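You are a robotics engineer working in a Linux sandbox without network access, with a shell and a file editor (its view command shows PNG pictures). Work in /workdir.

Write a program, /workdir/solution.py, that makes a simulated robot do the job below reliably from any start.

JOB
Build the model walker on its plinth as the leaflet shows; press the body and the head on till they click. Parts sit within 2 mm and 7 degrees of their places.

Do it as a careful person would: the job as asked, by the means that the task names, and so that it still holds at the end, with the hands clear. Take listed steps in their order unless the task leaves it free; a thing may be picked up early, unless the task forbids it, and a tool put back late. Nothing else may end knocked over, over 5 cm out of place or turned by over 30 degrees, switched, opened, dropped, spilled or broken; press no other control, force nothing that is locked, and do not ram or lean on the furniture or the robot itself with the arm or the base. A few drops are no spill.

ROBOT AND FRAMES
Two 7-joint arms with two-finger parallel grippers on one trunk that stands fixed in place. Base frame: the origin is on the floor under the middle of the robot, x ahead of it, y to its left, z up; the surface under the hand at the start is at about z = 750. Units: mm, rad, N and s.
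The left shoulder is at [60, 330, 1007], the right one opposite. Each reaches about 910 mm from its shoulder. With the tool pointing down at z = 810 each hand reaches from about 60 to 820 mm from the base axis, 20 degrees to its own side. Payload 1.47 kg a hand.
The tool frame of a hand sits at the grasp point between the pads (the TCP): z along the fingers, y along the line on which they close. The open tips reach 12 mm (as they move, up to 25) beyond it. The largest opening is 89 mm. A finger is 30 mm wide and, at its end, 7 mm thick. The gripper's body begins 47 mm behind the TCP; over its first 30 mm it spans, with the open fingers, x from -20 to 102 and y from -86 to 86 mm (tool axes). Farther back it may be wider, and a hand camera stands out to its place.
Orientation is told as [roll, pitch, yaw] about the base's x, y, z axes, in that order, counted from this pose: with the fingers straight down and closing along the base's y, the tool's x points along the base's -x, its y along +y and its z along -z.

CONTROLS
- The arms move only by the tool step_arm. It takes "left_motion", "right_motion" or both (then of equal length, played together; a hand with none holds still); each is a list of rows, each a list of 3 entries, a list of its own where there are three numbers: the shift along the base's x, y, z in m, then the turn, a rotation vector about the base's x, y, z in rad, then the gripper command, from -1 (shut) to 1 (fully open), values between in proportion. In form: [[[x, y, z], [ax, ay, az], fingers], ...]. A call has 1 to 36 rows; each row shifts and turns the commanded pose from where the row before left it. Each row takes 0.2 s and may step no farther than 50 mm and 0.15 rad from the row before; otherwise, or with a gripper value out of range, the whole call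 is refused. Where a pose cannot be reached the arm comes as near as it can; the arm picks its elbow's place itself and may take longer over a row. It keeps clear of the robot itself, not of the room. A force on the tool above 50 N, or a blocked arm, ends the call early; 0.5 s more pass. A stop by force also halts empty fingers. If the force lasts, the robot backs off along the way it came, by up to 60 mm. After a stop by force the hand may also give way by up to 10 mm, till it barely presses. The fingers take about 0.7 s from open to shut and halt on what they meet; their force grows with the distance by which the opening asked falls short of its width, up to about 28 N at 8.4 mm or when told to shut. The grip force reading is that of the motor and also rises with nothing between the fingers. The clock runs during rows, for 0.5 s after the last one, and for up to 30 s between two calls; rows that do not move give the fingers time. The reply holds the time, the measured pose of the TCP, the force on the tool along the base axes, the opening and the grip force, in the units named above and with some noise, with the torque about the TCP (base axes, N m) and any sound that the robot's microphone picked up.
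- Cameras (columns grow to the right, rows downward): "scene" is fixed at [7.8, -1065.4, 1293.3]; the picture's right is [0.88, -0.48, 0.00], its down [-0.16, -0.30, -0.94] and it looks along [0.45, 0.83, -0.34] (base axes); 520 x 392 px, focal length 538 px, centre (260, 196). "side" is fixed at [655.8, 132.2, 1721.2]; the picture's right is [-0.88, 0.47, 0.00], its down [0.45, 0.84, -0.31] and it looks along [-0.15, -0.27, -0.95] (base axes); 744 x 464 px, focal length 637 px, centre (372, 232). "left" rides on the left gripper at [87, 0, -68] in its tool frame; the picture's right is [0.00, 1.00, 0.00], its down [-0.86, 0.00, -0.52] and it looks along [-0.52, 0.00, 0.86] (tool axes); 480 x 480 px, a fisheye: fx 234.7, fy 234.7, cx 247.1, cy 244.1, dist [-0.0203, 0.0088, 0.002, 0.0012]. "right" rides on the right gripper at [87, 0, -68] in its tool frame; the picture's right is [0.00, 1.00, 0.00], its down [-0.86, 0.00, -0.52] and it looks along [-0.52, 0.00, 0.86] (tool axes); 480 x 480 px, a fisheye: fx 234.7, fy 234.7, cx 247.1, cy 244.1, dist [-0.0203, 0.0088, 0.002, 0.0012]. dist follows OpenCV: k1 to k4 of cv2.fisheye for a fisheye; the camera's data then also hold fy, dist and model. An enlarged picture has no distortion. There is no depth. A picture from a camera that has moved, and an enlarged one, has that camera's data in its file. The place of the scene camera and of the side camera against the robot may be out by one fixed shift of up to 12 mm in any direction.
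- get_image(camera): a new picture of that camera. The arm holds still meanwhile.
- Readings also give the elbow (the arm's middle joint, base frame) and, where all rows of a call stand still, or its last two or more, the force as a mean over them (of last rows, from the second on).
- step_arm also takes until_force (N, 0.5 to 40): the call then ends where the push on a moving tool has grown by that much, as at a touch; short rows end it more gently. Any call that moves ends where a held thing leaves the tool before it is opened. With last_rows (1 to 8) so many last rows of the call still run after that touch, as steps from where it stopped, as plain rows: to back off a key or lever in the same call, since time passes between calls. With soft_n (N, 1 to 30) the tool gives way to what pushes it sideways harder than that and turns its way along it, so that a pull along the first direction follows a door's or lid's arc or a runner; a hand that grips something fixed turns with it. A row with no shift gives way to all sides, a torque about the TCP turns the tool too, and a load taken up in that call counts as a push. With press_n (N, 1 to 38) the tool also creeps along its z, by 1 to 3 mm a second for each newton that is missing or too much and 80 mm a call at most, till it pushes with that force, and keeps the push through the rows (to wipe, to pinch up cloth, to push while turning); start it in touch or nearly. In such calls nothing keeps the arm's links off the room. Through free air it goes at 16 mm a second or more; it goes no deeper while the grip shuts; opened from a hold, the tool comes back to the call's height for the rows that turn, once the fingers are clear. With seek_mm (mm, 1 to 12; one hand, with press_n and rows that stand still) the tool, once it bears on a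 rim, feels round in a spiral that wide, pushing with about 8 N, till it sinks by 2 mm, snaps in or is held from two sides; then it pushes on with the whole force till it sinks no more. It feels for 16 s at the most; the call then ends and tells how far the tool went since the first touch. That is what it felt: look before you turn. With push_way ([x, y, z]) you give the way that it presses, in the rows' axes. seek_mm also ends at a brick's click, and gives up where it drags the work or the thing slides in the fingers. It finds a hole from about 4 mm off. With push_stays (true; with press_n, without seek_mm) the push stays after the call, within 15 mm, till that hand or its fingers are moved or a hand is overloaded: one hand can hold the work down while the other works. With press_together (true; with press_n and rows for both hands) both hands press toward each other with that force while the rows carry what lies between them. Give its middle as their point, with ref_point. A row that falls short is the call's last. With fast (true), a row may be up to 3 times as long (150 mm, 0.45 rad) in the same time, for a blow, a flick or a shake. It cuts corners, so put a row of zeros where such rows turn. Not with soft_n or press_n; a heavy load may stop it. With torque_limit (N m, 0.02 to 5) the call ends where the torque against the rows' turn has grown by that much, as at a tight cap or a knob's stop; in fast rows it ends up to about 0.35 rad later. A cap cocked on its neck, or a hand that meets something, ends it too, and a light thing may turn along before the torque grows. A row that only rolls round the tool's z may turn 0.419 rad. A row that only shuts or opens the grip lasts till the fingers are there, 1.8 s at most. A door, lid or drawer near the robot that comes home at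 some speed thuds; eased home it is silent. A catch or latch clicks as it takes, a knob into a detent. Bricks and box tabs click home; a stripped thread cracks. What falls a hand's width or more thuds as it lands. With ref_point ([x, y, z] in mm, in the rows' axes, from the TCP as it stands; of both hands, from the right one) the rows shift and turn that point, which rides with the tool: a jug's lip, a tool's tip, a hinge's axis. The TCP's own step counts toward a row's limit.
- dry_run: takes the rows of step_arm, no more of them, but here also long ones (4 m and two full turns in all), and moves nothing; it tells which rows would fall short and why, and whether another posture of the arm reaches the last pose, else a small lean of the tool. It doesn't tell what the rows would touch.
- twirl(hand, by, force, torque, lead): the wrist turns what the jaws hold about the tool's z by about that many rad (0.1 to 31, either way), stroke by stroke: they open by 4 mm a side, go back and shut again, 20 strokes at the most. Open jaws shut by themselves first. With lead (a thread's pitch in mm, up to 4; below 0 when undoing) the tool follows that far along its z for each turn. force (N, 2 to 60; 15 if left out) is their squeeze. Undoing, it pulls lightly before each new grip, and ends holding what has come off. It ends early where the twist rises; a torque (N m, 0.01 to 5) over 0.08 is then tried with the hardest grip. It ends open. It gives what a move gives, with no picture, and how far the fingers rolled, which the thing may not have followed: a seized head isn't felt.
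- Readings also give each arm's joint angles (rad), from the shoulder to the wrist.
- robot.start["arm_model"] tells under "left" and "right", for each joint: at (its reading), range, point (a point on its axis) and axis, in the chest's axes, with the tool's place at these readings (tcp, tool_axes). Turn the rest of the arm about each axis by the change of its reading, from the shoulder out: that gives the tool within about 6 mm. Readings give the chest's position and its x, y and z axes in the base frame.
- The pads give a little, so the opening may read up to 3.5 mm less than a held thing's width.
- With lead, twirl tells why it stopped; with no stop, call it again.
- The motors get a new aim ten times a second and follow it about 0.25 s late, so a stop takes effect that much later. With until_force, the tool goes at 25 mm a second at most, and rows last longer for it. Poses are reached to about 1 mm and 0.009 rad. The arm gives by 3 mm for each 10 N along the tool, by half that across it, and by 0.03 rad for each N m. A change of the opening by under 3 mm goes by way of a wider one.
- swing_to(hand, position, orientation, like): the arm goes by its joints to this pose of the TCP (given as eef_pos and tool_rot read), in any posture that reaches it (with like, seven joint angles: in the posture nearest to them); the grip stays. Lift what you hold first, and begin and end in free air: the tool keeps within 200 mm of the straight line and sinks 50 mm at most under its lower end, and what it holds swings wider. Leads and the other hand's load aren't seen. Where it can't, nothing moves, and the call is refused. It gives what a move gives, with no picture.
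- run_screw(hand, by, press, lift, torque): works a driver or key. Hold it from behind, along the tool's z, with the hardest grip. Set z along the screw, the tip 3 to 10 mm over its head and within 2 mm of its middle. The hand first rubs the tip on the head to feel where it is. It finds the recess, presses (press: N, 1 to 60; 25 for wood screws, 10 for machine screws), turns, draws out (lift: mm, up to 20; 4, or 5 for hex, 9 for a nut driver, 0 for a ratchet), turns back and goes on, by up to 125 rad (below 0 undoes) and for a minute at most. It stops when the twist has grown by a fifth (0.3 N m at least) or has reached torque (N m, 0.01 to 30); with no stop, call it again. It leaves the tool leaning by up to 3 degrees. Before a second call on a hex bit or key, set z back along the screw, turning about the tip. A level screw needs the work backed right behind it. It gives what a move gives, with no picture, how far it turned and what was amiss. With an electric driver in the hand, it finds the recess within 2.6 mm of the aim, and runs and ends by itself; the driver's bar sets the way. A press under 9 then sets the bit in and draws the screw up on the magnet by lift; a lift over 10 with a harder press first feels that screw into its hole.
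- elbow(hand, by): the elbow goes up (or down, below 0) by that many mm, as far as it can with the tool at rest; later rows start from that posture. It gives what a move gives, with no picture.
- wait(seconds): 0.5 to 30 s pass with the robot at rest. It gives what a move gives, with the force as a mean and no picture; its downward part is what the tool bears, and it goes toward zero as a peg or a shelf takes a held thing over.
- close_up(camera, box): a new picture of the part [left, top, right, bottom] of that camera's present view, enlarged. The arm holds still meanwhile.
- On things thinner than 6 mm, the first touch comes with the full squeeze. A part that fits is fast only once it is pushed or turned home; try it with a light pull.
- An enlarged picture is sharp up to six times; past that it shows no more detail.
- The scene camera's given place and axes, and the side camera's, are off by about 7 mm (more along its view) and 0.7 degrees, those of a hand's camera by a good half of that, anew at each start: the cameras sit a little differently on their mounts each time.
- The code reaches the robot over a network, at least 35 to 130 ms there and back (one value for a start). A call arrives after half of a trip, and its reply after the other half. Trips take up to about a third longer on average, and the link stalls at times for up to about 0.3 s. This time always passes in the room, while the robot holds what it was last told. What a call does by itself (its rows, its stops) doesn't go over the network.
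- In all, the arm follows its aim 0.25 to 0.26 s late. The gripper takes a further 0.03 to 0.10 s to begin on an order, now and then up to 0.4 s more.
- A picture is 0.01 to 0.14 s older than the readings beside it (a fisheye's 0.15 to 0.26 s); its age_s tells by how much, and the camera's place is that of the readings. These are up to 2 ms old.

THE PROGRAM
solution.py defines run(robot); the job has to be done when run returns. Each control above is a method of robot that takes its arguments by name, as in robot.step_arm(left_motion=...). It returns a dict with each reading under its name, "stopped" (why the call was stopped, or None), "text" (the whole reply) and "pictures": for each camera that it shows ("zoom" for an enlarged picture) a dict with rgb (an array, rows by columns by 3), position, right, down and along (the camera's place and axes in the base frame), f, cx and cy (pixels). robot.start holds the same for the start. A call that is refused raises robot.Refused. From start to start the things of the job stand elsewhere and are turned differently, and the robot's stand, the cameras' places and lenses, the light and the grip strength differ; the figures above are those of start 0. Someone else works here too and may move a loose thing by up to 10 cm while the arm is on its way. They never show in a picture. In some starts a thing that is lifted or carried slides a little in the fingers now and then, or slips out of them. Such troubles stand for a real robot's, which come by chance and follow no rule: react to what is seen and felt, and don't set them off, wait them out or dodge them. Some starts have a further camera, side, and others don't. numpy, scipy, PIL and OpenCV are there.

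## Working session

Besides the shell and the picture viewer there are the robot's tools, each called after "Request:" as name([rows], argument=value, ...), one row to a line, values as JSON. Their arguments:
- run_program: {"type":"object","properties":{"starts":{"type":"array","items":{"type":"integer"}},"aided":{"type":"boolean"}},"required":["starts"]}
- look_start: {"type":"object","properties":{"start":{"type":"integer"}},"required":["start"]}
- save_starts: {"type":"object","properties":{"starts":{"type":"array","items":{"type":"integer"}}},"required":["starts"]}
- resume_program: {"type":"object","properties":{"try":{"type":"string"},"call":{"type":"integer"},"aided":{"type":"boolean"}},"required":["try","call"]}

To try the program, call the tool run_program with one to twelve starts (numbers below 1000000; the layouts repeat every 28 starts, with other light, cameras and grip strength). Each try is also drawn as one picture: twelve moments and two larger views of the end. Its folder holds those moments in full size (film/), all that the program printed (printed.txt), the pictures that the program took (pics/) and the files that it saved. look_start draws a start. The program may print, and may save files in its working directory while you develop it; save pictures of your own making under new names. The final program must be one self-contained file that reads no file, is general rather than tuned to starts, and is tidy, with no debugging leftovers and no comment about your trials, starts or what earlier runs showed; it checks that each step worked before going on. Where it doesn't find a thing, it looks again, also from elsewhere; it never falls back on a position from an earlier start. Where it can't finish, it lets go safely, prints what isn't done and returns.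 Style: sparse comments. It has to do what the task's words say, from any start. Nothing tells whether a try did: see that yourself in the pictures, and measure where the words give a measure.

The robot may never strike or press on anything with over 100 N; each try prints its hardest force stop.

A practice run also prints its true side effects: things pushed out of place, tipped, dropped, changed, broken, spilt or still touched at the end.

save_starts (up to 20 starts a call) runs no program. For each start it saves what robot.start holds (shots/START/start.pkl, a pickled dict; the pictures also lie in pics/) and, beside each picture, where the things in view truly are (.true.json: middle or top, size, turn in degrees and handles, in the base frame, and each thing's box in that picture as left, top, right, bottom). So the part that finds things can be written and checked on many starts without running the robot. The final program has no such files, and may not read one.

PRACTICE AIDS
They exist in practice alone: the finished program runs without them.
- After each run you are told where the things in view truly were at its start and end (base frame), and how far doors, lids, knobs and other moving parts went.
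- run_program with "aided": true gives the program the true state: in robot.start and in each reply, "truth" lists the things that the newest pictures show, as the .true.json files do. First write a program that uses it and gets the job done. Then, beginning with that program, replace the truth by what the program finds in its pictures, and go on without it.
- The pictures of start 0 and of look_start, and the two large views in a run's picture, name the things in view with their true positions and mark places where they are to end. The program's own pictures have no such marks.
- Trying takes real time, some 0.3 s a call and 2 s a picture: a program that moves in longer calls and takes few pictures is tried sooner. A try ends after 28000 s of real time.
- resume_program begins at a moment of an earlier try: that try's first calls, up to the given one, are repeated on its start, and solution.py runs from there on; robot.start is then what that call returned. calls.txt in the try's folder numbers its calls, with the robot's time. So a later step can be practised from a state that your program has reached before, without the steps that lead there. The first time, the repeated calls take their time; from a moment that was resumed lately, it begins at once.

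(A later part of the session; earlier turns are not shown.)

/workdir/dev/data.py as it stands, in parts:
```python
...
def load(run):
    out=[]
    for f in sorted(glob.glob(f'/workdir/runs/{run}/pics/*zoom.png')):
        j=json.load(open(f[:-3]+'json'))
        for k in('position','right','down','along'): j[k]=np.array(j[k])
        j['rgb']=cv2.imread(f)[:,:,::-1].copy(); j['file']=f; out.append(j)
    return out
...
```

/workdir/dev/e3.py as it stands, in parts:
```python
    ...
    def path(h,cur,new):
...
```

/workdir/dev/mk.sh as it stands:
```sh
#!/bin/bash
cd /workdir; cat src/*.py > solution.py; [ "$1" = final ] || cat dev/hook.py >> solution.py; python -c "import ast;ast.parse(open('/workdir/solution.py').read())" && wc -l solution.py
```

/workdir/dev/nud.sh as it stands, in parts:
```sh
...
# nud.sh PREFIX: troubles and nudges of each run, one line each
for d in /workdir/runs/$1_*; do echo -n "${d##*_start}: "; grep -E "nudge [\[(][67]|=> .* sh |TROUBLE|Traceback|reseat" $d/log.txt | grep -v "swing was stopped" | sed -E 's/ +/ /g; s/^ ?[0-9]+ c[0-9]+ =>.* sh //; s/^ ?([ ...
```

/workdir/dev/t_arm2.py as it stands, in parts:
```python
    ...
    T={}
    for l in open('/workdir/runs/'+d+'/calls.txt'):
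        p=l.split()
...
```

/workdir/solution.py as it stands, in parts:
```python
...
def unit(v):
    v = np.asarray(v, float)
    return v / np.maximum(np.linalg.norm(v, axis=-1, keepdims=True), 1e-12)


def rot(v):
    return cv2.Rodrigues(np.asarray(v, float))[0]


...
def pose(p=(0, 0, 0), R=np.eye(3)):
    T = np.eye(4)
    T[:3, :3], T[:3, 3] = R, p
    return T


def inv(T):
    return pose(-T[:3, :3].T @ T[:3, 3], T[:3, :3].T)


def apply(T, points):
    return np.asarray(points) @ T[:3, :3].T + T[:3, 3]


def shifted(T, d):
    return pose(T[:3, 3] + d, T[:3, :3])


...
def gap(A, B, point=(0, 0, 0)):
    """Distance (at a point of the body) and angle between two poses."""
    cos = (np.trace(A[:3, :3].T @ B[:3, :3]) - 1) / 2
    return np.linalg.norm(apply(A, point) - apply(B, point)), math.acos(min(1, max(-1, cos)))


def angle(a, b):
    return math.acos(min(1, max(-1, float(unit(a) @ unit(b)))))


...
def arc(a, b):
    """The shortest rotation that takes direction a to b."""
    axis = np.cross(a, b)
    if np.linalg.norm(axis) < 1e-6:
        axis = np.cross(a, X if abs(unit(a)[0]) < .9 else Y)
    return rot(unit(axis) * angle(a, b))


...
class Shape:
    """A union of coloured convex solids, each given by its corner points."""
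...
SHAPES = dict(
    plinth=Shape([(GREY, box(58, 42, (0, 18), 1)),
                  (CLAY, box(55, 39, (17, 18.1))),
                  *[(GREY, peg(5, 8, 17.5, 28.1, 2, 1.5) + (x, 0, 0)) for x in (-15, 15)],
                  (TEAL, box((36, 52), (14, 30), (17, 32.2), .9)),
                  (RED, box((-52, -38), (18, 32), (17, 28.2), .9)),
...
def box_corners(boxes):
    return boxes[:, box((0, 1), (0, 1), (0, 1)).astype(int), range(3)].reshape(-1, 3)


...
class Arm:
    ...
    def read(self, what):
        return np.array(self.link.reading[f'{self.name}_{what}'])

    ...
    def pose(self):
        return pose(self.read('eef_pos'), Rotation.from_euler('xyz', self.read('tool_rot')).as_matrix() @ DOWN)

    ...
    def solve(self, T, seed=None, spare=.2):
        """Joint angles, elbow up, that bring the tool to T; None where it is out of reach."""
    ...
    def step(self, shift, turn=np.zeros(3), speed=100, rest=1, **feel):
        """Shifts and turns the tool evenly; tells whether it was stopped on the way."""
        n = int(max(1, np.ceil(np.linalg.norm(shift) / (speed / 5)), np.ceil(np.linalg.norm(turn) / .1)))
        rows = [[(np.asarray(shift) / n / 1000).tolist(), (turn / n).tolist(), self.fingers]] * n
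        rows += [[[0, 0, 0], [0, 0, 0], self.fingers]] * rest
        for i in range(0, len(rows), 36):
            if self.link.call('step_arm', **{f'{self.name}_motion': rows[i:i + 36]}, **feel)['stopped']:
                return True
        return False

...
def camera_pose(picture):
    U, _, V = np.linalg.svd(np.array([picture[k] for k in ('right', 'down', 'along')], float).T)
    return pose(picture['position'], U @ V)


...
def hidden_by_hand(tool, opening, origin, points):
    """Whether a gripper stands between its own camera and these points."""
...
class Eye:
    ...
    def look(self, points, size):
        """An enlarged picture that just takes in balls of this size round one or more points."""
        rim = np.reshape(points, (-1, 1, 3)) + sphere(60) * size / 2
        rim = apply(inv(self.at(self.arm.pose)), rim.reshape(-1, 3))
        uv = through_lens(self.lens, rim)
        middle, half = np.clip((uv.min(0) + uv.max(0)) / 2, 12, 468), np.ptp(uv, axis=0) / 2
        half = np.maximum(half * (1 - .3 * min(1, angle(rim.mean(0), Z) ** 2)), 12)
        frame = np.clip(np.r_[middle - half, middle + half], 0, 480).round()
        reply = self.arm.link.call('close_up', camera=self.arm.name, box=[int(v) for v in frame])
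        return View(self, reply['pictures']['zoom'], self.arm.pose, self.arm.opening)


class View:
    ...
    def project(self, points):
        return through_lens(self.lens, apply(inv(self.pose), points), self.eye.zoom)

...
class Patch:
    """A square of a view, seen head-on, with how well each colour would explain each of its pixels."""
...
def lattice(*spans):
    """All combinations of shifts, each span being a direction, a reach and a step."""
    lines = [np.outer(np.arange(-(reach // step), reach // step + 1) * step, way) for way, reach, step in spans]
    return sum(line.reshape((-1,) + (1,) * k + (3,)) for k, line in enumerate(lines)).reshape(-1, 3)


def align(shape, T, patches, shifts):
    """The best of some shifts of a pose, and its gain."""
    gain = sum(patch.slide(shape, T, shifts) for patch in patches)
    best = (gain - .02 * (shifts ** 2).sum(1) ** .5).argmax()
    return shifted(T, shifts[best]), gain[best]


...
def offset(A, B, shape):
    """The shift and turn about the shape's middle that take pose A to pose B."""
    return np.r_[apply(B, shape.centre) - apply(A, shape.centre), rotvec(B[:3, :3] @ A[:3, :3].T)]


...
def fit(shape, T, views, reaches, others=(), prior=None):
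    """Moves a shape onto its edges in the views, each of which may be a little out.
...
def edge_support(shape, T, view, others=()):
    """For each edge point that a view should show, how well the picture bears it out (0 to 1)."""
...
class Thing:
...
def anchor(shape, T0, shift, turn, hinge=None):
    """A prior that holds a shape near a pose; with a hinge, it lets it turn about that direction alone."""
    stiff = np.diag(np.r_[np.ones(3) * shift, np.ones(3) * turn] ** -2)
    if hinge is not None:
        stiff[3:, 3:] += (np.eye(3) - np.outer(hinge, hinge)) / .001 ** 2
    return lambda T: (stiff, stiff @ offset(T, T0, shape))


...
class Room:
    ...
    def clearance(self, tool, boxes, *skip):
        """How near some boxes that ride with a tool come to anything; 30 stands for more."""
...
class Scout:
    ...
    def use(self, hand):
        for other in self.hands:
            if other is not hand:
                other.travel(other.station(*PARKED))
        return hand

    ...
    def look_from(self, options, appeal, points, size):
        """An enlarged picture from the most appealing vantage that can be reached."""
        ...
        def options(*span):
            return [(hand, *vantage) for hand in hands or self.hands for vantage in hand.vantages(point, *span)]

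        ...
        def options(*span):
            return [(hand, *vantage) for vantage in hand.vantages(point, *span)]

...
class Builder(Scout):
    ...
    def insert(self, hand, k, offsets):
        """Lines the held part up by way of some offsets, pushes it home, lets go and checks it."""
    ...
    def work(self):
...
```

```bash
cd /workdir && cat > dev/armgap.py <<'EOF'
"""Offline: arm poses relative to the body from the close-ups taken after the last touch."""
import sys,glob,json,re,types,numpy as np
sys.path.insert(0,'/workdir'); import solution as S
from PIL import Image
class V(S.View):
    def covers(self,p):
        uv=self.project(p); ok=((uv>2)&(uv<np.array(self.rgb.shape[1::-1])-3)).all(1)
        return ok&~S.hidden_by_hand(self.tool,self.opening,self.origin,p)
a=np.radians(31.3); MOUNT=S.pose((87,0,-68),np.array([[0,1,0],[-np.cos(a),0,-np.sin(a)],[-np.sin(a),0,np.cos(a)]]).T)
ends=open('/tmp/r055.txt').read().splitlines()+open('/tmp/r056.txt').read().splitlines()
for s in map(int,sys.argv[1:]):
    run=glob.glob(f'runs/05[56]_start{s}')[0]
    m=re.search(r'plinth middle (\[[^\]]*\]), turned (-?[\d.]+)',ends[s-200])
    P=S.pose(np.array(eval(m[1]))-[0,0,16.1],S.rot(S.Z*np.radians(float(m[2]))))
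    calls=[l.split()[-1] for l in open(run+'/calls.txt')]
    last=max(i for i,c in enumerate(calls) if c=='step_arm'); n=calls[last:].count('close_up')
    files=sorted(glob.glob(run+'/pics/*_zoom.png'))[-n:]
    things={k:S.Thing(st.kind,P@S.pose(st.place)) for k,st in enumerate(S.STEPS)}
    whole=S.Shape([(c,v+np.array(st.place)) for st in S.STEPS for c,v in zip(S.SHAPES[st.kind].colours,S.SHAPES[st.kind].solids)],2)
    views=[]
    for f in files:
        pic=json.load(open(f[:-3]+'json')); pic['rgb']=np.array(Image.open(f).convert('RGB'))
        eye=types.SimpleNamespace(error=np.eye(4),zoom=1.,balance=np.ones(3,np.float32),doubt=6.)
        v=V(eye,pic,S.camera_pose(pic)@S.inv(MOUNT),40.); best=None
        patch=S.Patch(v,S.apply(P,whole.centre)+30*S.Z,70,1.2)
        T0=S.align(whole,P,[patch],S.lattice(*[(w,14,1) for w in patch.axes.T[:2]]))[0]
        for d in (0,-5,5):
            T=S.shifted(T0,d*S.unit(S.apply(T0,whole.centre)-v.origin))
            T=S.fit(whole,T,[v],(3,3,2,2,1.2,.7,.5))[1][0]
            q=S.edge_support(whole,T,v).mean()
            if best is None or q>best[0]: best=q,T
        eye.error=S.inv(v.given)@P@S.inv(best[1])@v.given
        rest=[t for k,t in things.items() if k!=4]
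        B=S.fit(things[4].shape,things[4].pose,[v],(1.2,.7,.5,.5),rest,S.anchor(things[4].shape,things[4].pose,.7,.008))[0]
        eye.error=S.inv(v.given)@things[4].pose@S.inv(B)@v.pose
        eye.doubt=.1
        if best[0]>.4: views.append(v)
    out=[]
    for k in S.ARMS:
        t=things[k]; rest=[o for j,o in things.items() if j!=k]
        if not views: break
        T=S.fit(t.shape,t.pose,views,(3,3,2,2,1.2,.7,.5,.5),rest,S.anchor(t.shape,t.pose,2,.08))[0]
        sup=np.concatenate([S.edge_support(t.shape,T,v,rest) for v in views])
        d=P[:3,:3].T@S.offset(t.pose,T,t.shape)[:3]; sh=P[:3,:3].T@(S.apply(T,S.SHOULDER)-S.apply(t.pose,S.SHOULDER))
        out.append('%s mid(%5.2f %5.2f %5.2f)=%.2f shoulder %.2f turn %.1f sup %.2f/%d'%(t.kind,*d,np.linalg.norm(d),np.linalg.norm(sh),np.degrees(S.gap(T,t.pose)[1]),sup.mean(),len(sup)))
    print(s,f'{len(views)}/{n}',' | '.join(out),flush=True)
EOF
grep -n "^SHOULDER" solution.py; (python dev/armgap.py $(seq 200 211) > /tmp/ag1.txt 2>&1 &  python dev/armgap.py $(seq 212 223) > /tmp/ag2.txt 2>&1; wait); cat /tmp/ag1.txt /tmp/ag2.txt; rm -rf __pycache__
```

```text
1733:SHOULDER = 39.6 * Z
200 3/4 claw mid(-0.65  0.07 -1.80)=1.92 shoulder 2.51 turn 2.6 sup 0.65/650 | drill mid( 0.98  0.28 -1.29)=1.65 shoulder 2.18 turn 3.1 sup 0.75/139
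201 2/4 claw mid(-0.28  0.05 -1.98)=2.00 shoulder 2.32 turn 2.8 sup 0.75/452 | drill mid( 1.05  0.28 -1.03)=1.49 shoulder 1.90 turn 3.0 sup 0.94/101
202 2/4 claw mid(-0.59  0.10 -2.41)=2.48 shoulder 3.06 turn 3.3 sup 0.80/430 | drill mid( 1.59  0.12 -2.11)=2.65 shoulder 3.25 turn 3.0 sup 0.93/130
203 4/4 claw mid(-0.84  0.01 -1.49)=1.71 shoulder 2.39 turn 2.9 sup 0.66/666 | drill mid( 1.03  0.05 -1.20)=1.58 shoulder 2.15 turn 2.7 sup 0.63/180
204 2/4 claw mid(-1.58 -0.30 -2.40)=2.89 shoulder 2.53 turn 1.7 sup 0.41/241 | drill mid(-0.04  1.33  0.40)=1.39 shoulder 1.29 turn 1.8 sup 0.15/71
205 3/4 claw mid(-0.80  0.43 -1.47)=1.72 shoulder 2.22 turn 2.9 sup 0.57/630 | drill mid( 1.40  0.28 -1.56)=2.11 shoulder 2.72 turn 3.6 sup 0.76/127
206 1/4 claw mid(-0.33 -0.17 -1.97)=2.01 shoulder 2.15 turn 2.3 sup 0.29/256 | drill mid(-0.64  1.51 -0.52)=1.72 shoulder 1.24 turn 2.8 sup 0.25/20
207 4/4 claw mid(-0.80  0.28 -0.43)=0.95 shoulder 1.61 turn 2.7 sup 0.65/638 | drill mid( 1.20  0.38 -1.37)=1.86 shoulder 2.22 turn 2.6 sup 0.70/213
208 1/4 claw mid(-1.18  0.18 -0.33)=1.23 shoulder 1.17 turn 3.2 sup 0.34/220 | drill mid(-0.92  0.12 -0.55)=1.07 shoulder 0.93 turn 1.7 sup 0.88/24
209 2/4 claw mid(-0.52  0.06 -2.11)=2.17 shoulder 2.90 turn 5.8 sup 0.46/410 | drill mid( 1.06  0.13 -1.67)=1.98 shoulder 2.52 turn 2.8 sup 0.94/116
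210 3/4 claw mid(-0.39 -0.06 -2.08)=2.12 shoulder 2.55 turn 3.0 sup 0.65/660 | drill mid( 1.29  0.21 -1.29)=1.84 shoulder 2.42 turn 3.5 sup 0.80/140
211 3/4 claw mid(-0.14  0.04 -1.44)=1.44 shoulder 1.60 turn 1.3 sup 0.44/674 | drill mid( 0.99  0.22 -1.27)=1.63 shoulder 2.28 turn 3.5 sup 0.79/130
212 4/4 claw mid(-0.65  0.35 -2.24)=2.36 shoulder 2.87 turn 2.8 sup 0.79/653 | drill mid( 0.89  0.40 -1.48)=1.77 shoulder 2.17 turn 2.9 sup 0.67/196
213 3/4 claw mid( 0.56  0.23 -2.52)=2.59 shoulder 2.74 turn 1.5 sup 0.28/465 | drill mid( 1.76  0.44 -1.71)=2.49 shoulder 3.15 turn 3.4 sup 0.47/177
214 2/4 claw mid( 0.81  0.64 -3.25)=3.41 shoulder 3.41 turn 2.5 sup 0.84/207 | drill mid( 1.36  0.13 -1.20)=1.82 shoulder 2.32 turn 2.8 sup 0.48/110
215 2/4 claw mid(-0.28 -0.16 -2.24)=2.27 shoulder 2.92 turn 2.9 sup 0.38/482 | drill mid( 0.79 -0.25 -0.89)=1.21 shoulder 1.76 turn 2.6 sup 0.70/90
216 3/4 claw mid( 1.32  0.36 -2.52)=2.87 shoulder 2.80 turn 2.7 sup 0.54/432 | drill mid( 2.22  0.21 -0.95)=2.43 shoulder 2.88 turn 2.7 sup 0.37/176
217 4/4 claw mid( 0.23  0.26 -2.67)=2.69 shoulder 2.97 turn 1.3 sup 0.33/710 | drill mid( 0.41 -0.29 -0.80)=0.95 shoulder 1.15 turn 1.4 sup 0.58/197
218 4/4 claw mid(-0.66  0.17 -1.55)=1.70 shoulder 2.15 turn 2.3 sup 0.55/660 | drill mid( 0.96  0.21 -1.46)=1.77 shoulder 2.16 turn 2.8 sup 0.66/200
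219 4/4 claw mid(-0.00 -0.10 -2.05)=2.05 shoulder 2.29 turn 2.1 sup 0.57/741 | drill mid( 1.81  0.28 -1.55)=2.40 shoulder 3.31 turn 4.5 sup 0.80/220
220 3/4 claw mid(-0.27 -0.03 -2.45)=2.47 shoulder 2.85 turn 2.1 sup 0.59/660 | drill mid( 1.43  0.24 -1.74)=2.26 shoulder 3.01 turn 3.5 sup 0.73/146
221 2/4 claw mid( 1.00  0.71 -3.90)=4.09 shoulder 4.11 turn 2.2 sup 0.24/445 | drill mid( 1.59  0.01 -2.29)=2.79 shoulder 3.29 turn 3.2 sup 0.42/117
222 3/4 claw mid(-0.35 -0.23 -2.21)=2.25 shoulder 2.71 turn 2.5 sup 0.38/675 | drill mid( 1.62  0.15 -1.61)=2.29 shoulder 2.94 turn 3.4 sup 0.75/133
223 3/4 claw mid(-0.11  0.13 -2.24)=2.24 shoulder 2.52 turn 1.3 sup 0.49/708 | drill mid( 0.79  0.22 -0.73)=1.10 shoulder 1.58 turn 2.8 sup 0.90/128
```

```bash
cd /workdir && sed -n 1,157p src/k_survey.py; cat dev/hook.py; grep -n "def anchor" -A8 src/g_find.py
```

```text
# ---------------------------------------------------------------- looking round

def stage(numbers):
    """The name of the shape that some of the leaflet's parts make together."""
    name = 'plinth' + ''.join(str(k) for k in sorted(numbers) if k)
    if name not in SHAPES:
        SHAPES[name] = Shape([(colour, solid + STEPS[k].place) for k in numbers
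                              for colour, solid in zip(SHAPES[STEPS[k].kind].colours, SHAPES[STEPS[k].kind].solids)], 2.5)
    return name


def sure(thing):
    return bool(thing) and credible(thing) and all(thing.merit > rival.merit + 240 for rival in thing.rivals)


def shown(thing, glances, others):
    patches = [Patch(view, thing.centre, thing.shape.radius, 2, others) for view in glances]
    gain, area = np.sum([patch.score(thing.shape, thing.pose) for patch in patches], axis=0)
    return gain >= -.15 * area


class Scout:
    """Finds the plinth and the parts, and tells how the model stands."""

    def __init__(self, robot):
        self.link, self.room = Link(robot), Room()
        self.hands = [Hand(self.link, name, self.room) for name in ('left', 'right')]

    def use(self, hand):
        for other in self.hands:
            if other is not hand:
                other.travel(other.station(*PARKED))
        return hand

    def glances(self, station):
        for hand in sorted(self.hands, key=lambda hand: hand.pose[1, 3] * hand.side):
            hand.travel(hand.station(*station))
            if hand.opening < WIDEST - 4 and not hand.load:
                hand.grip(WIDEST)
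        return [hand.eye.glance() for hand in self.hands]

    def looks(self, points, size):
        """Enlarged pictures from where the hands stand, the nearer first."""
        point = middle_of(points)
        able = [hand for hand in self.hands if hand.eye.sees(hand.pose, point, 10, hand.opening)]
        return sorted((hand.eye.look(points, size) for hand in able), key=lambda view: np.linalg.norm(view.origin - point))

    def look_from(self, options, appeal, points, size):
        """An enlarged picture from the most appealing vantage that can be reached."""
        for hand, T, _ in sorted(options, key=lambda option: -appeal(*option))[:5]:
            try:
                self.use(hand).travel(T)
            except NoWay:
                continue
            return hand.eye.look(points, size)
        raise Trouble('there is no place to look from')

    def look_afresh(self, points, size, views, hands=None, others=()):
        """An enlarged picture from a side that earlier views do not show."""
        point = middle_of(points)

        def appeal(hand, T, origin):
            hidden = any(np.isfinite(paint(t.shape, t.pose, origin, point + sphere(9) * size / 8)[1]).any() for t in others)
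            return (min([angle(origin - point, view.origin - point) for view in views] + [1.3]) - hidden
                    - np.linalg.norm(origin - point) / 400 - .15 * (gap(hand.pose, hand.station(*PARKED))[0] < 50))

        def options(*span):
            return [(hand, *vantage) for hand in hands or self.hands for vantage in hand.vantages(point, *span)]

        return self.look_from(options(190, 300) or options(300, 600, .4), appeal, points, size)

    def look_round(self, hand, thing):
        """A picture of a thing with the camera turned as unlike its earlier ones as may be."""
        earlier, point = [view for view in thing.views if view.eye is hand.eye], thing.centre

        def appeal(hand, T, origin):
            unlike = [gap(T, view.tool)[1] + angle(origin - point, view.origin - point) for view in earlier]
            return min(unlike, default=0) - np.linalg.norm(origin - point) / 300

        def options(*span):
            return [(hand, *vantage) for vantage in hand.vantages(point, *span)]

        return self.look_from(options(230, 420, .5, 400) or options(400, 700, .35, 800), appeal, point, 2.6 * thing.shape.radius)

    def learn_cameras(self):
        """Takes the cameras' colour cast from the table, and how they sit from the plinth seen from all round."""
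        for hand in self.hands:
            hand.eye.forget()
        for station in STATIONS:
            views = self.glances(station)
            for view in views:
                balance_colours(view)
            self.room.find_sheets(views)
            for spot in self.room.spots(views, colours=(CLAY,), size=24)[:3]:
                views = self.looks(spot, 220)
                found = (recognise(['plinth'], spot, [view], (), lambda shape, T: 1) for view in views)
                plinth = next(filter(sure, found), None)
                if plinth:
                    plinth.views = views
                    for hand in self.hands:
                        for _ in range(4):
                            plinth.views.append(self.look_round(hand, plinth))
                    calibrate([plinth])
                    calibrate([plinth])
                    if judge(plinth).agreement[0] > .65 and max(hand.eye.doubt for hand in self.hands) < 1.5:
                        self.room.model = {0: plinth}
                        return
                    raise Trouble('the pictures of the plinth do not agree')
        raise Trouble('the plinth is not to be seen')

    def missing(self):
        wanted = collections.Counter(step.kind for step in STEPS[1:])
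        return list(wanted - collections.Counter(thing.kind for thing in self.room.things))

    def survey(self):
        """Brings what is known of the table up to date."""
        room = self.room
        for station in STATIONS:
            views = self.glances(station)
            if station is STATIONS[0]:
                room.find_sheets(views)
            room.loose = [thing for thing in room.loose if shown(thing, views, room.besides(thing))]
            found = self.find_model(views)
            if found:
                self.find_parts(views)
                if self.missing() and len(room.model) > 1:
                    self.inspect()
                if not self.missing():
                    return
        if not found:
            raise Trouble('the plinth is not to be seen')

    def find_model(self, glances):
        """Finds the plinth and checks what stands on it."""
        room, before = self.room, self.room.model
        if before and self.review(self.looks(*self.extent())):
            return True
        numbers, room.model = sorted(before) or [0], {}
        for spot in room.spots(glances, room.loose, (CLAY,), 24)[:3]:
            views = self.looks(spot + Z * 40 * (len(numbers) > 1), 280)
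            for count in range(len(numbers), 0, -1) if views else ():
                kind = stage(numbers[:count])
                found = recognise([kind], spot + Z * (SHAPES[kind].centre[2] - 17), views, room.besides(), room.likelihood)
                if sure(found):
                    room.model = {k: Thing(STEPS[k].kind, found.pose @ pose(STEPS[k].place)) for k in numbers}
                    return self.review(views)
        room.model = before
        return False

    def extent(self):
        """The corners of the model, with the parts that may come next, and a margin to look at round them."""
        model = self.room.model
        corners = [SHAPES[step.kind].hull + step.place for step in STEPS if set(step.parents) <= set(model)]
        return apply(model[0].pose, np.vstack(corners)), 30


# ---- development logging (not part of the final program)
import pickle as _pk, time as _tm, traceback as _tb
_NAME={'display plinth':'plinth','walker leg':'leg','walker hip block':'hip','walker body':'body','engine pack':'engine','claw arm':'claw','drill arm':'drill','walker head':'head'}
_G=dict(B=None,views=[],fits=[],depth=0,log=None,ncall=0,truth={})
def _log(*a):
    B=_G['B']; print('%5.0f c%-3d'%(B.link.reading['t'] if B else 0,_G['ncall']),'  '*_G['depth'],*a,file=_G['log'],flush=True)
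def _f(v,n=1): return '['+' '.join('%.*f'%(n,x) for x in v)+']'
_vi=View.__init__
def _vinit(s,eye,picture,tool,opening):
    _vi(s,eye,picture,tool,opening); s.n=len(_G['views']); s.truth=_G.get('last',[])
    _G['views'].append(dict(hand=eye.arm.name,tool=tool,opening=opening,truth=s.truth,call=_G['ncall']))
View.__init__=_vinit
_lc=Link.call
def _call(s,c,**k):
    _G['ncall']+=1
    if s.reading['t']>1700: raise KeyboardInterrupt
    try: r=_lc(s,c,**k)
    except Trouble as e:
        if c=='swing_to': _log('REFUSED',k['hand'],'from',_f(s.reading[k['hand']+'_eef_pos'],0),_f(s.reading[k['hand']+'_joint angles'],2),'to',_f(k['position'],0),_f(k['like'],2))
        raise
    if c=='swing_to':
        d=np.array(r[k['hand']+'_joint angles'])-k['like']
        if np.abs(d).max()>.3: _log('POSTURE',k['hand'],_f(k['like'],2),_f(d,2))
    t=r.get('truth'); 
    if t is not None:
        _G['last']=t if isinstance(t,list) else t['things']
    if c=='step_arm' and ('until_force' in k or r['stopped'] or r.get('heard')):
        h='left' if 'left_motion' in k else 'right'
        _log('step',_f(np.sum([x[0] for x in k[h+'_motion']],0)*1000),'uf',k.get('until_force'),'->',_f(r[h+'_eef_pos']),'F',_f(r[h+'_wrist_force']),'op',r[h+'_opening'],(r['stopped'] or '')[:60],r.get('heard') or '')
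    elif r.get('stopped') or r.get('heard'): _log(c,'STOPPED/HEARD',r.get('stopped'),r.get('heard'))
    return r
Link.call=_call
def _err(t):
    c=[x for x in t.views[0].truth if _NAME.get(x['name'])==t.kind]
    if not c: return ''
    x=min(c,key=lambda x:np.linalg.norm(t.centre-x['centre']))
    return 'err %s yaw %.1f tilt %.1f/%d'%(_f(t.centre-x['centre']),np.degrees(wrap(math.atan2(t.pose[1,0],t.pose[0,0])-np.radians(x['yaw']))),np.degrees(tilt(t.pose)),x['tilt'])
def _wrapfit(name):
    f=globals()[name]
    def g(*a,**k):
        t0=_tm.process_time(); T0=a[0].pose if name=='track' else None; t=f(*a,**k); views,others=(a[1],a[2]) if name=='track' else (a[2],a[3])
        _G['fits'].append(dict(name=name,arg=a[0].kind if name=='track' else list(a[0]),T0=T0 if name=='track' else a[1],kind=t and t.kind,T=t and t.pose,views=[v.n for v in views],others=[(o.kind,o.pose) for o in others],slack=a[3] if name=='track' and len(a)>3 else None,
            eyes={v.eye.arm.name:(v.eye.error,v.eye.zoom,v.eye.doubt,v.eye.balance) for v in views}))
        _log('#%d %s'%(len(_G['fits'])-1,name[:5]),*((t.kind,_f(t.centre,0),'ag %d/%d'%(t.agreement[0]*100,t.agreement[1]*100),'' if credible(t) else 'DOUBT',('moved %.1f/%.1f'%(gap(T0,t.pose,t.shape.centre)[0],np.degrees(gap(T0,t.pose)[1]))) if T0 is not None else 'riv %s'%([int(t.merit-r.merit) for r in t.rivals[:1]]),_err(t)) if t else ('none',)),'v',[v.n for v in views],'%.1fs'%(_tm.process_time()-t0))
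        return t
    globals()[name]=g
for _n in ('track','recognise'): _wrapfit(_n)
def _wrap(cls,name,before=None,after=None):
    f=getattr(cls,name)
    def g(s,*a,**k):
        _log(name,before(s,*a) if before else ''); _G['depth']+=1
        try:
            r=f(s,*a,**k)
            if after: _log('=>',after(s,r,*a))
            return r
        finally: _G['depth']-=1
    setattr(cls,name,g)
_wrap(Builder,'learn_cameras',None,lambda s,r:[(_f(h.eye.error[:3,3]),round(float(h.eye.zoom),4),round(float(h.eye.doubt),2)) for h in s.hands])
_wrap(Builder,'survey',None,lambda s,r:'missing %s built %s'%(s.missing(),sorted(s.room.model)))
_wrap(Builder,'grasp',lambda s,h,t,hold:'%s %s w%.1f slant %d tip %s flaw %.2f'%(h.name,t.kind,hold.width,np.degrees(slant(t.pose@hold.tool)),_f(apply(hold.tool,(0,0,tip_reach(hold.width))),0),hold.flaw),lambda s,r,h,*a:'%s op %.1f'%(r,h.opening))
_wrap(Builder,'set_down',lambda s,h,g:'%s tilt %d slant %d'%(_f(g[:3,3],0),np.degrees(tilt(g)),np.degrees(slant(g@h.hold.tool))))
_wrap(Builder,'nudge',lambda s,k:k); _wrap(Builder,'put_away'); _wrap(Builder,'inspect'); _wrap(Builder,'reseat',lambda s,k:k); _wrap(Hand,'back_out'); _wrap(Builder,'withdraw')
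_co=Builder.carry_on
def _carry(s):
    _G['nt']=_G.get('nt',0)+1
    if _G['nt']>_G.get('maxt',9): raise KeyboardInterrupt
    try: _co(s)
    except Trouble: raise
    except Exception: _log(_tb.format_exc()); raise
Builder.carry_on=_carry
_wrap(Builder,'attach',lambda s,k:'%d %s'%(k,STEPS[k].kind))
def _mis(s,k):
    m=s.room.model; o=offset(s.place_of(k),m[k].pose,m[k].shape); return _f(m[0].pose[:3,:3].T@o[:3])+' %.1f deg'%np.degrees(np.linalg.norm(o[3:]))
_wrap(Builder,'check_seat',None,lambda s,r,h,k:_mis(s,k)+(' sh %.1f'%s.shortfall(k,SHOULDER) if k in ARMS else '')); _wrap(Builder,'arm_lost',None,lambda s,r,h:r)
_wrap(Builder,'push_home',lambda s,h,k:_f(s.room.model[0].pose[:3,:3].T@(h.pose@inv(h.hold.tool)-s.place_of(k))[:3,3]),lambda s,r,h,k:'%s %s'%(r,_f(s.room.model[0].pose[:3,:3].T@(h.pose@inv(h.hold.tool)-s.place_of(k))[:3,3])))
_wrap(Builder,'review',None,lambda s,r,v:'%s '%r+' '.join('%d:%s'%(k,_mis(s,k)) for k in sorted(s.room.model) if k and all(p in s.room.model for p in STEPS[k].parents)))
_ti=Trouble.__init__
def _tinit(s,*a): _ti(s,*a); _G['log'] and _log('TROUBLE',*a)
Trouble.__init__=_tinit
_bi=Builder.__init__
def _binit(s,robot):
    import os
    if os.path.exists('/workdir/dev/resume.pkl'):
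        D=_pk.load(open('/workdir/dev/resume.pkl','rb')); P={h:robot.get_image(camera=h) for h in('left','right')}
        robot.start.update({k:v for k,v in P['right'].items() if k!='pictures'}); robot.start['pictures']={h:P[h]['pictures'][h] for h in P}
        _G['views']+=[dict(hand=h,tool=np.eye(4),opening=0,truth=[],call=0) for h in P]
    _bi(s,robot); _G['B']=s
    if os.path.exists('/workdir/dev/resume.pkl'):
        for h in s.hands: h.eye.error,h.eye.zoom,h.eye.doubt,h.eye.balance=D['eyes'][h.name]
        s.room.model={k:Thing(STEPS[k].kind,D['plinth']@pose(STEPS[k].place)) for k in range(D['n'])}; s.clicked={k for k in (4,8) if k<D['n']}
Builder.__init__=_binit
_run=run
def run(robot):
    _G['log']=open('log.txt','w'); t0=_tm.process_time()
    try: _run(robot)
    except KeyboardInterrupt: print('dev stop')
    except Exception: _log(_tb.format_exc()); print(_tb.format_exc()[-600:])
    finally:
        _log('end cpu %.0f'%(_tm.process_time()-t0)); _pk.dump(dict(views=_G['views'],fits=_G['fits']),open('dev.pkl','wb'))
60:def anchor(shape, T0, shift, turn, hinge=None):
61-    """A prior that holds a shape near a pose; with a hinge, it lets it turn about that direction alone."""
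62-    stiff = np.diag(np.r_[np.ones(3) * shift, np.ones(3) * turn] ** -2)
63-    if hinge is not None:
64-        stiff[3:, 3:] += (np.eye(3) - np.outer(hinge, hinge)) / .001 ** 2
65-    return lambda T: (stiff, stiff @ offset(T, T0, shape))
66-
67-
68-def judge(thing, others=()):
```

```bash
cd /workdir && grep -n "def vantages" -A26 src/j_hand.py; grep -n "def travel" -A40 src/j_hand.py; grep -n "def station" -A8 src/j_hand.py; grep -n "^STATIONS\|^PARKED" src/*.py
```

```text
108:    def vantages(self, point, near, far, steep=.5, count=250):
109-        """Free poses from which the camera sees a point, each with the camera's place."""
110-        mount, boxes, rng = self.eye.mount, self.boxes(), self.rng
111-        corners = box_corners(boxes)
112-        for _ in range(count):
113-            R = rot(np.r_[rng.normal(0, .3, 2), 0]) @ rot(Z * rng.uniform(-math.pi, math.pi)) @ DOWN
114-            way = R @ mount[:3, :3] @ unit([rng.uniform(-.4, .4), rng.uniform(-.5, .05), 1])
115-            origin = point - way * rng.uniform(near, far)
116-            T = pose(origin - R @ mount[:3, 3], R)
117-            if (way[2] < -steep and apply(T, corners)[:, 2].min() > self.room.table + 125
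118-                    and self.room.clearance(T, boxes) > 29 and self.solve(T) is not None):
119-                yield T, origin
81:    def travel(self, T):
82-        far, turn = gap(self.pose, T)
83-        if far < 3 and turn < .03:
84-            return
85-        try:
86-            way = self.route(T, 0) or self.route(T, 70)
87-            if not way:
88-                self.back_out()
89-                way = self.route(T, 0) or self.route(T, 70)
90-            if not way:
91-                raise NoWay('there is no clear way')
92-            for joints in way:
93-                self.swing(joints)
94-        finally:
95-            self.check_load()
96-
97-    def settle(self, T, way):
98-        """Goes straight to a nearby pose. The joints move in small jumps, so it steers by the mean of several stops."""
99-        goal = self.pose[:3, 3]
100-        for n, short in enumerate((3, 2, 1, 0), 1):
101-            now, before, goal = self.pose, goal, T[:3, 3] - short * way
102-            shift = goal - before + (before - now[:3, 3]) / n
103-            stopped = self.step(shift, rotvec(T[:3, :3] @ now[:3, :3].T) / n, speed=60, rest=2)
104-            self.check_load()
105-            if stopped:
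106-                raise Trouble('the hand met something')
107-
108-    def vantages(self, point, near, far, steep=.5, count=250):
109-        """Free poses from which the camera sees a point, each with the camera's place."""
110-        mount, boxes, rng = self.eye.mount, self.boxes(), self.rng
111-        corners = box_corners(boxes)
112-        for _ in range(count):
113-            R = rot(np.r_[rng.normal(0, .3, 2), 0]) @ rot(Z * rng.uniform(-math.pi, math.pi)) @ DOWN
114-            way = R @ mount[:3, :3] @ unit([rng.uniform(-.4, .4), rng.uniform(-.5, .05), 1])
115-            origin = point - way * rng.uniform(near, far)
116-            T = pose(origin - R @ mount[:3, 3], R)
117-            if (way[2] < -steep and apply(T, corners)[:, 2].min() > self.room.table + 125
118-                    and self.room.clearance(T, boxes) > 29 and self.solve(T) is not None):
119-                yield T, origin
18:    def station(self, x, y, z, yaw):
19-        return pose((x, y * self.side, z), rot(Z * yaw * self.side) @ rot(-Y * .17) @ DOWN)
20-
21-    def boxes(self):
22-        boxes = hand_boxes(round(self.opening))
23-        if self.load:
24-            corners = apply(inv(self.hold.tool), self.load.shape.hull)
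25-            boxes = np.vstack([boxes, [[corners.min(0), corners.max(0)]]])
26-        return boxes
src/j_hand.py:6:STATIONS = [(560, 345, 1125, -1.57), (420, 260, 1090, -.9), (620, 290, 1080, -2.2)]
src/j_hand.py:7:PARKED = (420, 500, 1090, -1.57)
```

```bash
cd /workdir && cat > dev/e10.py <<'EOF'


# ---- measurement after the job (not part of the final program)
def run(robot):
    import pickle
    B = Builder(robot); B.work()
    P = B.room.model[0].pose; point = apply(P, (0, 0, 118)); rng = np.random.default_rng(1); saved = []
    for az, el in ((0, .15), (math.pi, .15), (.3, .5), (math.pi - .3, .5), (-.3, .5), (0, 1.45)):
        want = P[:3, :3] @ rot(Z * az) @ np.array([0, math.cos(el), -math.sin(el)]); options = []
        for hand in B.hands:
            boxes = hand.boxes(); corners = box_corners(boxes); mount = hand.eye.mount; n = 0
            for _ in range(500):
                way = unit(want + rng.normal(0, .12, 3) * (1, 1, 2))
                local = mount[:3, :3] @ unit([rng.uniform(-.3, .3), rng.uniform(-.45, 0), 1])
                R = rot(way * rng.uniform(-math.pi, math.pi)) @ arc(local, way)
                origin = point - way * rng.uniform(170, 230); T = pose(origin - R @ mount[:3, 3], R)
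                if R[2, 2] < -.15 and apply(T, corners)[:, 2].min() > B.room.table + 60 and B.room.clearance(T, boxes) > 32 and hand.solve(T) is not None:
                    options.append((hand, T, origin)); n += 1
                    if n > 25: break
        try:
            v = B.look_from(options, lambda h, T, o: -angle(point - o, want), point, 105)
            saved.append(dict(lens=dict(v.lens), tool=v.tool, opening=v.opening, eye=(v.eye.error, v.eye.zoom, v.eye.doubt, v.eye.balance)))
        except Trouble:
            pass
    pickle.dump(dict(views=saved, model={k: t.pose for k, t in B.room.model.items()}), open('side.pkl', 'wb'))
    B.use(None); print(len(saved), 'side views')
EOF
cat src/*.py dev/e10.py > solution.py && python -c "import ast;ast.parse(open('solution.py').read())"
```

```text
(no output)
```

Request:
run_program(starts=[210,214,218,223], aided=true)

```text
start 210: the program ran to its end; ended at 531 s after 357 calls; force stops 0; side effects: none; picture: runs/057_start210/film.png
truly, at the start (base frame, mm): display plinth middle [570.0, -48.0, 775.0], turned -134.0 degrees; walker leg middle [536.0, 136.0, 792.0], turned 9.0 degrees; walker leg middle [648.0, 184.0, 792.0], turned 50.0 degrees; walker hip block middle [755.0, -202.0, 774.0], turned -155.0 degrees; engine pack middle [512.0, 88.0, 778.0], turned -178.0 degrees; claw arm middle [721.0, -94.0, 784.0], turned 44.0 degrees; drill arm middle [679.0, -206.0, 784.0], turned 169.0 degrees; walker body middle [742.0, 151.0, 785.0], turned 148.0 degrees; walker head middle [789.0, -128.0, 769.0], turned 87.0 degrees; cream project board middle [661.0, 3.0, 754.0], turned -90.0 degrees
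truly, at the end (base frame, mm): display plinth middle [571.0, -48.0, 775.0], turned -134.0 degrees; walker leg middle [578.0, -34.0, 810.0], turned -134.0 degrees; walker leg middle [557.0, -55.0, 810.0], turned -134.0 degrees; walker hip block middle [570.0, -47.0, 850.0], turned -134.0 degrees; engine pack middle [593.0, -68.0, 885.0], turned -134.0 degrees; claw arm middle [583.0, -19.0, 871.0], turned -134.0 degrees; drill arm middle [541.0, -60.0, 871.0], turned -134.0 degrees; walker body middle [572.0, -49.0, 882.0], turned -134.0 degrees; walker head middle [572.0, -48.0, 911.0], turned -135.0 degrees
The walker is built.
0 side views

start 214: the program ran to its end; ended at 648 s after 428 calls; force stops 0; side effects: none; picture: runs/057_start214/film.png
truly, at the start (base frame, mm): display plinth middle [647.0, -90.0, 775.0], turned -49.0 degrees; walker leg middle [462.0, -40.0, 761.0], turned 149.0 degrees; walker leg middle [655.0, -220.0, 792.0], turned 80.0 degrees; walker hip block middle [736.0, -298.0, 774.0], turned -19.0 degrees; engine pack middle [809.0, 51.0, 760.0], turned -69.0 degrees; claw arm middle [691.0, 120.0, 784.0], turned 65.0 degrees; drill arm middle [585.0, -372.0, 775.0], turned 148.0 degrees; walker body middle [656.0, -310.0, 785.0], turned 100.0 degrees; walker head middle [573.0, -203.0, 769.0], turned 56.0 degrees; cream project board middle [637.0, -91.0, 754.0], turned -93.0 degrees
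truly, at the end (base frame, mm): display plinth middle [560.0, 45.0, 775.0], turned -49.0 degrees; walker leg middle [566.0, 30.0, 810.0], turned -49.0 degrees; walker leg middle [546.0, 53.0, 810.0], turned -49.0 degrees; walker hip block middle [559.0, 44.0, 850.0], turned -49.0 degrees; engine pack middle [582.0, 64.0, 885.0], turned -49.0 degrees; claw arm middle [532.0, 59.0, 871.0], turned -49.0 degrees; drill arm middle [569.0, 14.0, 871.0], turned -49.0 degrees; walker body middle [561.0, 46.0, 882.0], turned -49.0 degrees; walker head middle [560.0, 45.0, 911.0], turned -50.0 degrees
The walker is built.
0 side views

start 218: the program ran to its end; ended at 646 s after 407 calls; force stops 0; side effects: none; picture: runs/057_start218/film.png
truly, at the start (base frame, mm): display plinth middle [524.0, -108.0, 775.0], turned -15.0 degrees; walker leg middle [685.0, 128.0, 792.0], turned 76.0 degrees; walker leg middle [692.0, -150.0, 792.0], turned -34.0 degrees; walker hip block middle [499.0, -415.0, 765.0], turned -55.0 degrees; engine pack middle [571.0, 217.0, 773.0], turned -132.0 degrees; claw arm middle [389.0, 187.0, 775.0], turned -176.0 degrees; drill arm middle [708.0, -32.0, 784.0], turned -77.0 degrees; walker body middle [712.0, -224.0, 785.0], turned 168.0 degrees; walker head middle [601.0, 134.0, 769.0], turned -92.0 degrees; cream project board middle [605.0, -100.0, 754.0], turned -90.0 degrees
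truly, at the end (base frame, mm): display plinth middle [524.0, -108.0, 775.0], turned -15.0 degrees; walker leg middle [508.0, -109.0, 810.0], turned -15.0 degrees; walker leg middle [537.0, -117.0, 810.0], turned -15.0 degrees; walker hip block middle [524.0, -110.0, 850.0], turned -15.0 degrees; engine pack middle [532.0, -80.0, 885.0], turned -15.0 degrees; claw arm middle [493.0, -112.0, 871.0], turned -15.0 degrees; drill arm middle [549.0, -129.0, 871.0], turned -15.0 degrees; walker body middle [525.0, -107.0, 882.0], turned -15.0 degrees; walker head middle [525.0, -107.0, 911.0], turned -16.0 degrees
Taking stock, as the drill has left the fingers.
Taking stock, as the swing was stopped: stopped (left hand): the held thing left the tool; the commanded pose is now the measured one.
The walker is built.
0 side views

start 223: the program ran to its end; ended at 718 s after 495 calls; force stops 0; side effects: none; picture: runs/057_start223/film.png
truly, at the start (base frame, mm): display plinth middle [527.0, 19.0, 774.0], turned -94.0 degrees; walker leg middle [648.0, -61.0, 792.0], turned -169.0 degrees; walker leg middle [634.0, -132.0, 792.0], turned 23.0 degrees; walker hip block middle [593.0, -214.0, 774.0], turned 134.0 degrees; engine pack middle [596.0, 265.0, 779.0], turned -78.0 degrees; claw arm middle [487.0, -98.0, 774.0], turned 72.0 degrees; drill arm middle [647.0, -305.0, 775.0], turned 97.0 degrees; walker body middle [746.0, 213.0, 785.0], turned 44.0 degrees; walker head middle [726.0, -62.0, 769.0], turned -117.0 degrees
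truly, at the end (base frame, mm): display plinth middle [453.0, 30.0, 766.0], turned -94.0 degrees; walker leg middle [449.0, 46.0, 801.0], turned -93.0 degrees; walker leg middle [447.0, 16.0, 801.0], turned -93.0 degrees; walker hip block middle [451.0, 31.0, 841.0], turned -93.0 degrees; engine pack middle [482.0, 30.0, 876.0], turned -93.0 degrees; claw arm middle [442.0, 61.0, 862.0], turned -93.0 degrees; drill arm middle [438.0, 2.0, 862.0], turned -93.0 degrees; walker body middle [454.0, 31.0, 873.0], turned -93.0 degrees; walker head middle [453.0, 31.0, 902.0], turned -94.0 degrees
Taking stock, as the claw is not to be seen.
The walker is built.
0 side views
```

```bash
cd /workdir && dev/mk.sh final && cmp solution.py bak/solution_055.py && echo restored; tail -8 runs/057_start210/calls.txt; sed -n 1,80p src/j_hand.py; sed -n 1,45p dev/t_plan.py; grep -n "def clearance" -A22 src/h_room.py
```

```text
2196 solution.py
restored
349 523.7 s step_arm
350 525.3 s step_arm
351 526.9 s step_arm
352 527.0 s close_up
353 527.3 s close_up
354 527.7 s close_up
355 528.0 s close_up
356 530.6 s swing_to


# ---------------------------------------------------------------- hands

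# Where the left hand stands to look over the table, or to wait: x, y, z and yaw. The right one mirrors it.
STATIONS = [(560, 345, 1125, -1.57), (420, 260, 1090, -.9), (620, 290, 1080, -2.2)]
PARKED = (420, 500, 1090, -1.57)
HEADROOM = 88       # above the table, over any loose part


class Hand(Arm):
    def __init__(self, link, name, room):
        super().__init__(link, name)
        self.room, self.eye = room, Eye(self)
        self.load, self.hold = None, None
        self.rng = np.random.default_rng(0)

    def station(self, x, y, z, yaw):
        return pose((x, y * self.side, z), rot(Z * yaw * self.side) @ rot(-Y * .17) @ DOWN)

    def boxes(self):
        boxes = hand_boxes(round(self.opening))
        if self.load:
            corners = apply(inv(self.hold.tool), self.load.shape.hull)
            boxes = np.vstack([boxes, [[corners.min(0), corners.max(0)]]])
        return boxes

    def check_load(self):
        """Keeps track of what is held; it is trouble if that has gone."""
        if self.load:
            self.load.pose = self.pose @ inv(self.hold.tool)
            if self.opening < min(9, self.hold.width - 5):
                kind, self.load = self.load.kind, None
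                raise Trouble(f'the {kind} has left the fingers')

    def raised(self, T, rise):
        """Joint angles for a pose lifted, and drawn in as far as the reach demands."""
        inward = unit((self.shoulder - T[:3, 3]) * (1, 1, 0))
        return next((q for pull in range(0, 200, 20)
                     if (q := self.solve(shifted(T, rise * Z + pull * inward))) is not None), None)

    def route(self, T, narrow):
        """Joint angles to pass through on a clear way to a pose, which may be as tight as its ends for some distance."""
        ends, boxes = (self.pose, T), self.boxes()
        corners, spare = box_corners(boxes), [self.room.clearance(end, boxes) - 1.5 for end in ends]

        def clear(a, b):
            count = 3 + int(np.abs((b - a) * (40, 40, 30, 30, 15, 20, 8)).max())
            for joints in np.linspace(a, b, count):
                tool = self.forward(joints)[0]
                away = [np.linalg.norm(apply(tool, corners) - apply(end, corners), axis=1).min() for end in ends]
                afar = min(np.linalg.norm((tool - end)[:2, 3]) for end in ends) > 60
                if afar and apply(tool, corners)[:, 2].min() < self.room.table + HEADROOM:
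                    return False
                if self.room.clearance(tool, boxes) < min(22, *(s + .12 * max(0, d - narrow) for s, d in zip(spare, away))):
                    return False
            return True

        start, goal = self.read('joint angles'), self.solve(T)
        if goal is None:
            raise NoWay('a pose is out of reach')
        rises = (45, 90, 140, 200, 270)
        leaving, coming = ([q] + [via for rise in rises if (via := self.raised(end, rise)) is not None and clear(q, via)]
                           for q, end in zip((start, goal), ends))
        for i, j in sorted(itertools.product(range(len(leaving)), range(len(coming))), key=sum):
            if clear(leaving[i], coming[j]):
                return [leaving[i]] * (i > 0) + [coming[j]] * (j > 0) + [goal]
        return None

    def back_out(self):
        """Leaves a tight place in a straight line, in the direction that gains the most room."""
        boxes, now = self.boxes(), self.pose

        def ease(way):
            rooms = [self.room.clearance(shifted(now, way * d), boxes) for d in (5, 12, 22, 35, 50)]
            return min(rooms) + .1 * sum(rooms)

        ways = [Z, -now[:3, 2], *unit(sphere(30)[:12]), unit((self.shoulder - now[:3, 3]) * (1, 1, 0))]
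        self.probe(shifted(now, 50 * max(ways, key=ease)), 25)

exec(open('/workdir/dev/ds.py').read())
CAL=pickle.load(open('/workdir/dev/cal.pkl','rb'))
def world(d):
    r=Run(d); V=r.views[:2]
    for h,e in r.eyes.items(): e.error,e.zoom,e.doubt=CAL[d][h]
    for v in V: balance_colours(v)
    B=Builder(r.link.robot); room=B.room; room.find_sheets(V); f=f'/workdir/dev/cache/w{r.start}.pkl'
    T=[Thing(k,T) for k,T in pickle.load(open(f,'rb'))]
    room.model={0:[t for t in T if t.kind=='plinth'][0]}; room.loose=[t for t in T if t.kind!='plinth']
    return r,B
def desc(plan,thing): return '%s%d>%d'%(plan.hand.name[0].upper(),np.degrees(slant(thing.pose@plan.hold.tool)),np.degrees(slant(plan.goal@plan.hold.tool)))
def moves(B,k):
    room=B.room; w=[STEPS[k].kind[:2]+':']
    for _ in range(5):
        o=[(plan_move(room,B.hands,t,Site(room,t,B.place_of(k),B.way_in(k),steepest=.6,weight=1.6)),t) for t in room.loose if t.kind==STEPS[k].kind]
        t=o[0][1]; o=[x for x in o if x[0]]
        if not o: w.append('NONE(%d,%d,%s)'%(*t.centre[:2],np.round(t.pose[2,:3],1))); break
        p,t=min(o,key=lambda x:x[0].cost); w.append(desc(p,t)+'(%.1f)'%p.cost); t.pose=p.goal
        if p.final: break
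    return t,''.join(w)
if __name__=='__main__':
  drop=sys.argv[1]=='drop'; sel=[int(a) for a in sys.argv[2:]]; rng=np.random.default_rng(int(os.environ.get('SEED',0)))
  for d in RUNS:
    if sel and int(d.split('start')[1]) not in sel: continue
    r,B=world(d); room=B.room; t0=time.time(); line=[]
    pl=room.model[0]; p=plan_plinth(room,B.hands,pl)
    if p: line.append('plinth %s %d mm'%(desc(p,pl),gap(pl.pose,p.goal)[0])); pl.pose=p.goal; line.append('AGAIN' if plan_plinth(room,B.hands,pl) else '')
    for k in range(1,9):
        if drop:
            t=[t for t in room.loose if t.kind==STEPS[k].kind][0]; others=[o for o in room.loose if o.kind==t.kind and o is not t]
            while 1:
                c=(pl.centre+rng.uniform(0,1)*(t.centre-pl.centre))+rng.normal(0,50,3); c[2]=room.floor(c)
                if room.elbow_room(c[None],t)[0]>t.shape.radius*.8: break
            R=rests(t.kind); t.pose=pose(c,rot(Z*rng.uniform(-3.14,3.14)))@R[rng.integers(1,len(R))]
            for o in others: o.kind='x'
        t1=time.time(); t,w=moves(B,k); line.append(w+('[%ds]'%(time.time()-t1) if time.time()-t1>12 else ''))
        if drop:
            for o in others: o.kind='leg'
        t.pose=B.place_of(k); room.remove(t); room.model[k]=t
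    print(r.start,'%ds'%(time.time()-t0),' '.join(line),flush=True)
102:    def clearance(self, tool, boxes, *skip):
103-        """How near some boxes that ride with a tool come to anything; 30 stands for more."""
104-        if not self.fixtures:
105-            return 30
106-        corners, back = apply(tool, box_corners(boxes)), inv(tool)
107-        least = min(30, (corners[:, 2] - self.floor(corners, 2)).min())
108-        for thing in self.things + self.fixtures:
109-            if least > 0 and thing not in skip:
110-                T = back @ thing.pose
111-                near = box_distances(boxes, apply(T, thing.shape.centre[None])) < thing.shape.radius + least
112-                if thing in self.fixtures:
113-                    apart = thing.shape.distance(apply(inv(thing.pose), corners)).min()
114-                    least = min(least, apart, box_distances(boxes, apply(T, thing.shape.edges[:, :3])).min()) if apart < 70 else least
115-                elif near.any():
116-                    least = min(least, box_distances(boxes[near], apply(T, thing.shape.cloud)).min())
117-        return least
118-
119-    def elbow_room(self, points, *skip):
120-        """How far places on the map are from things and from the table's rim."""
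121-        room = map_coordinates(self.bare, ((points - MAP[0, 0]) / CELL)[:, :2].T, order=1)
122-        room = np.minimum(room, self.fixtures[1].shape.distance(apply(inv(self.leaflet.pose), points)))
123-        for thing in self.things:
124-            if thing not in skip:
```

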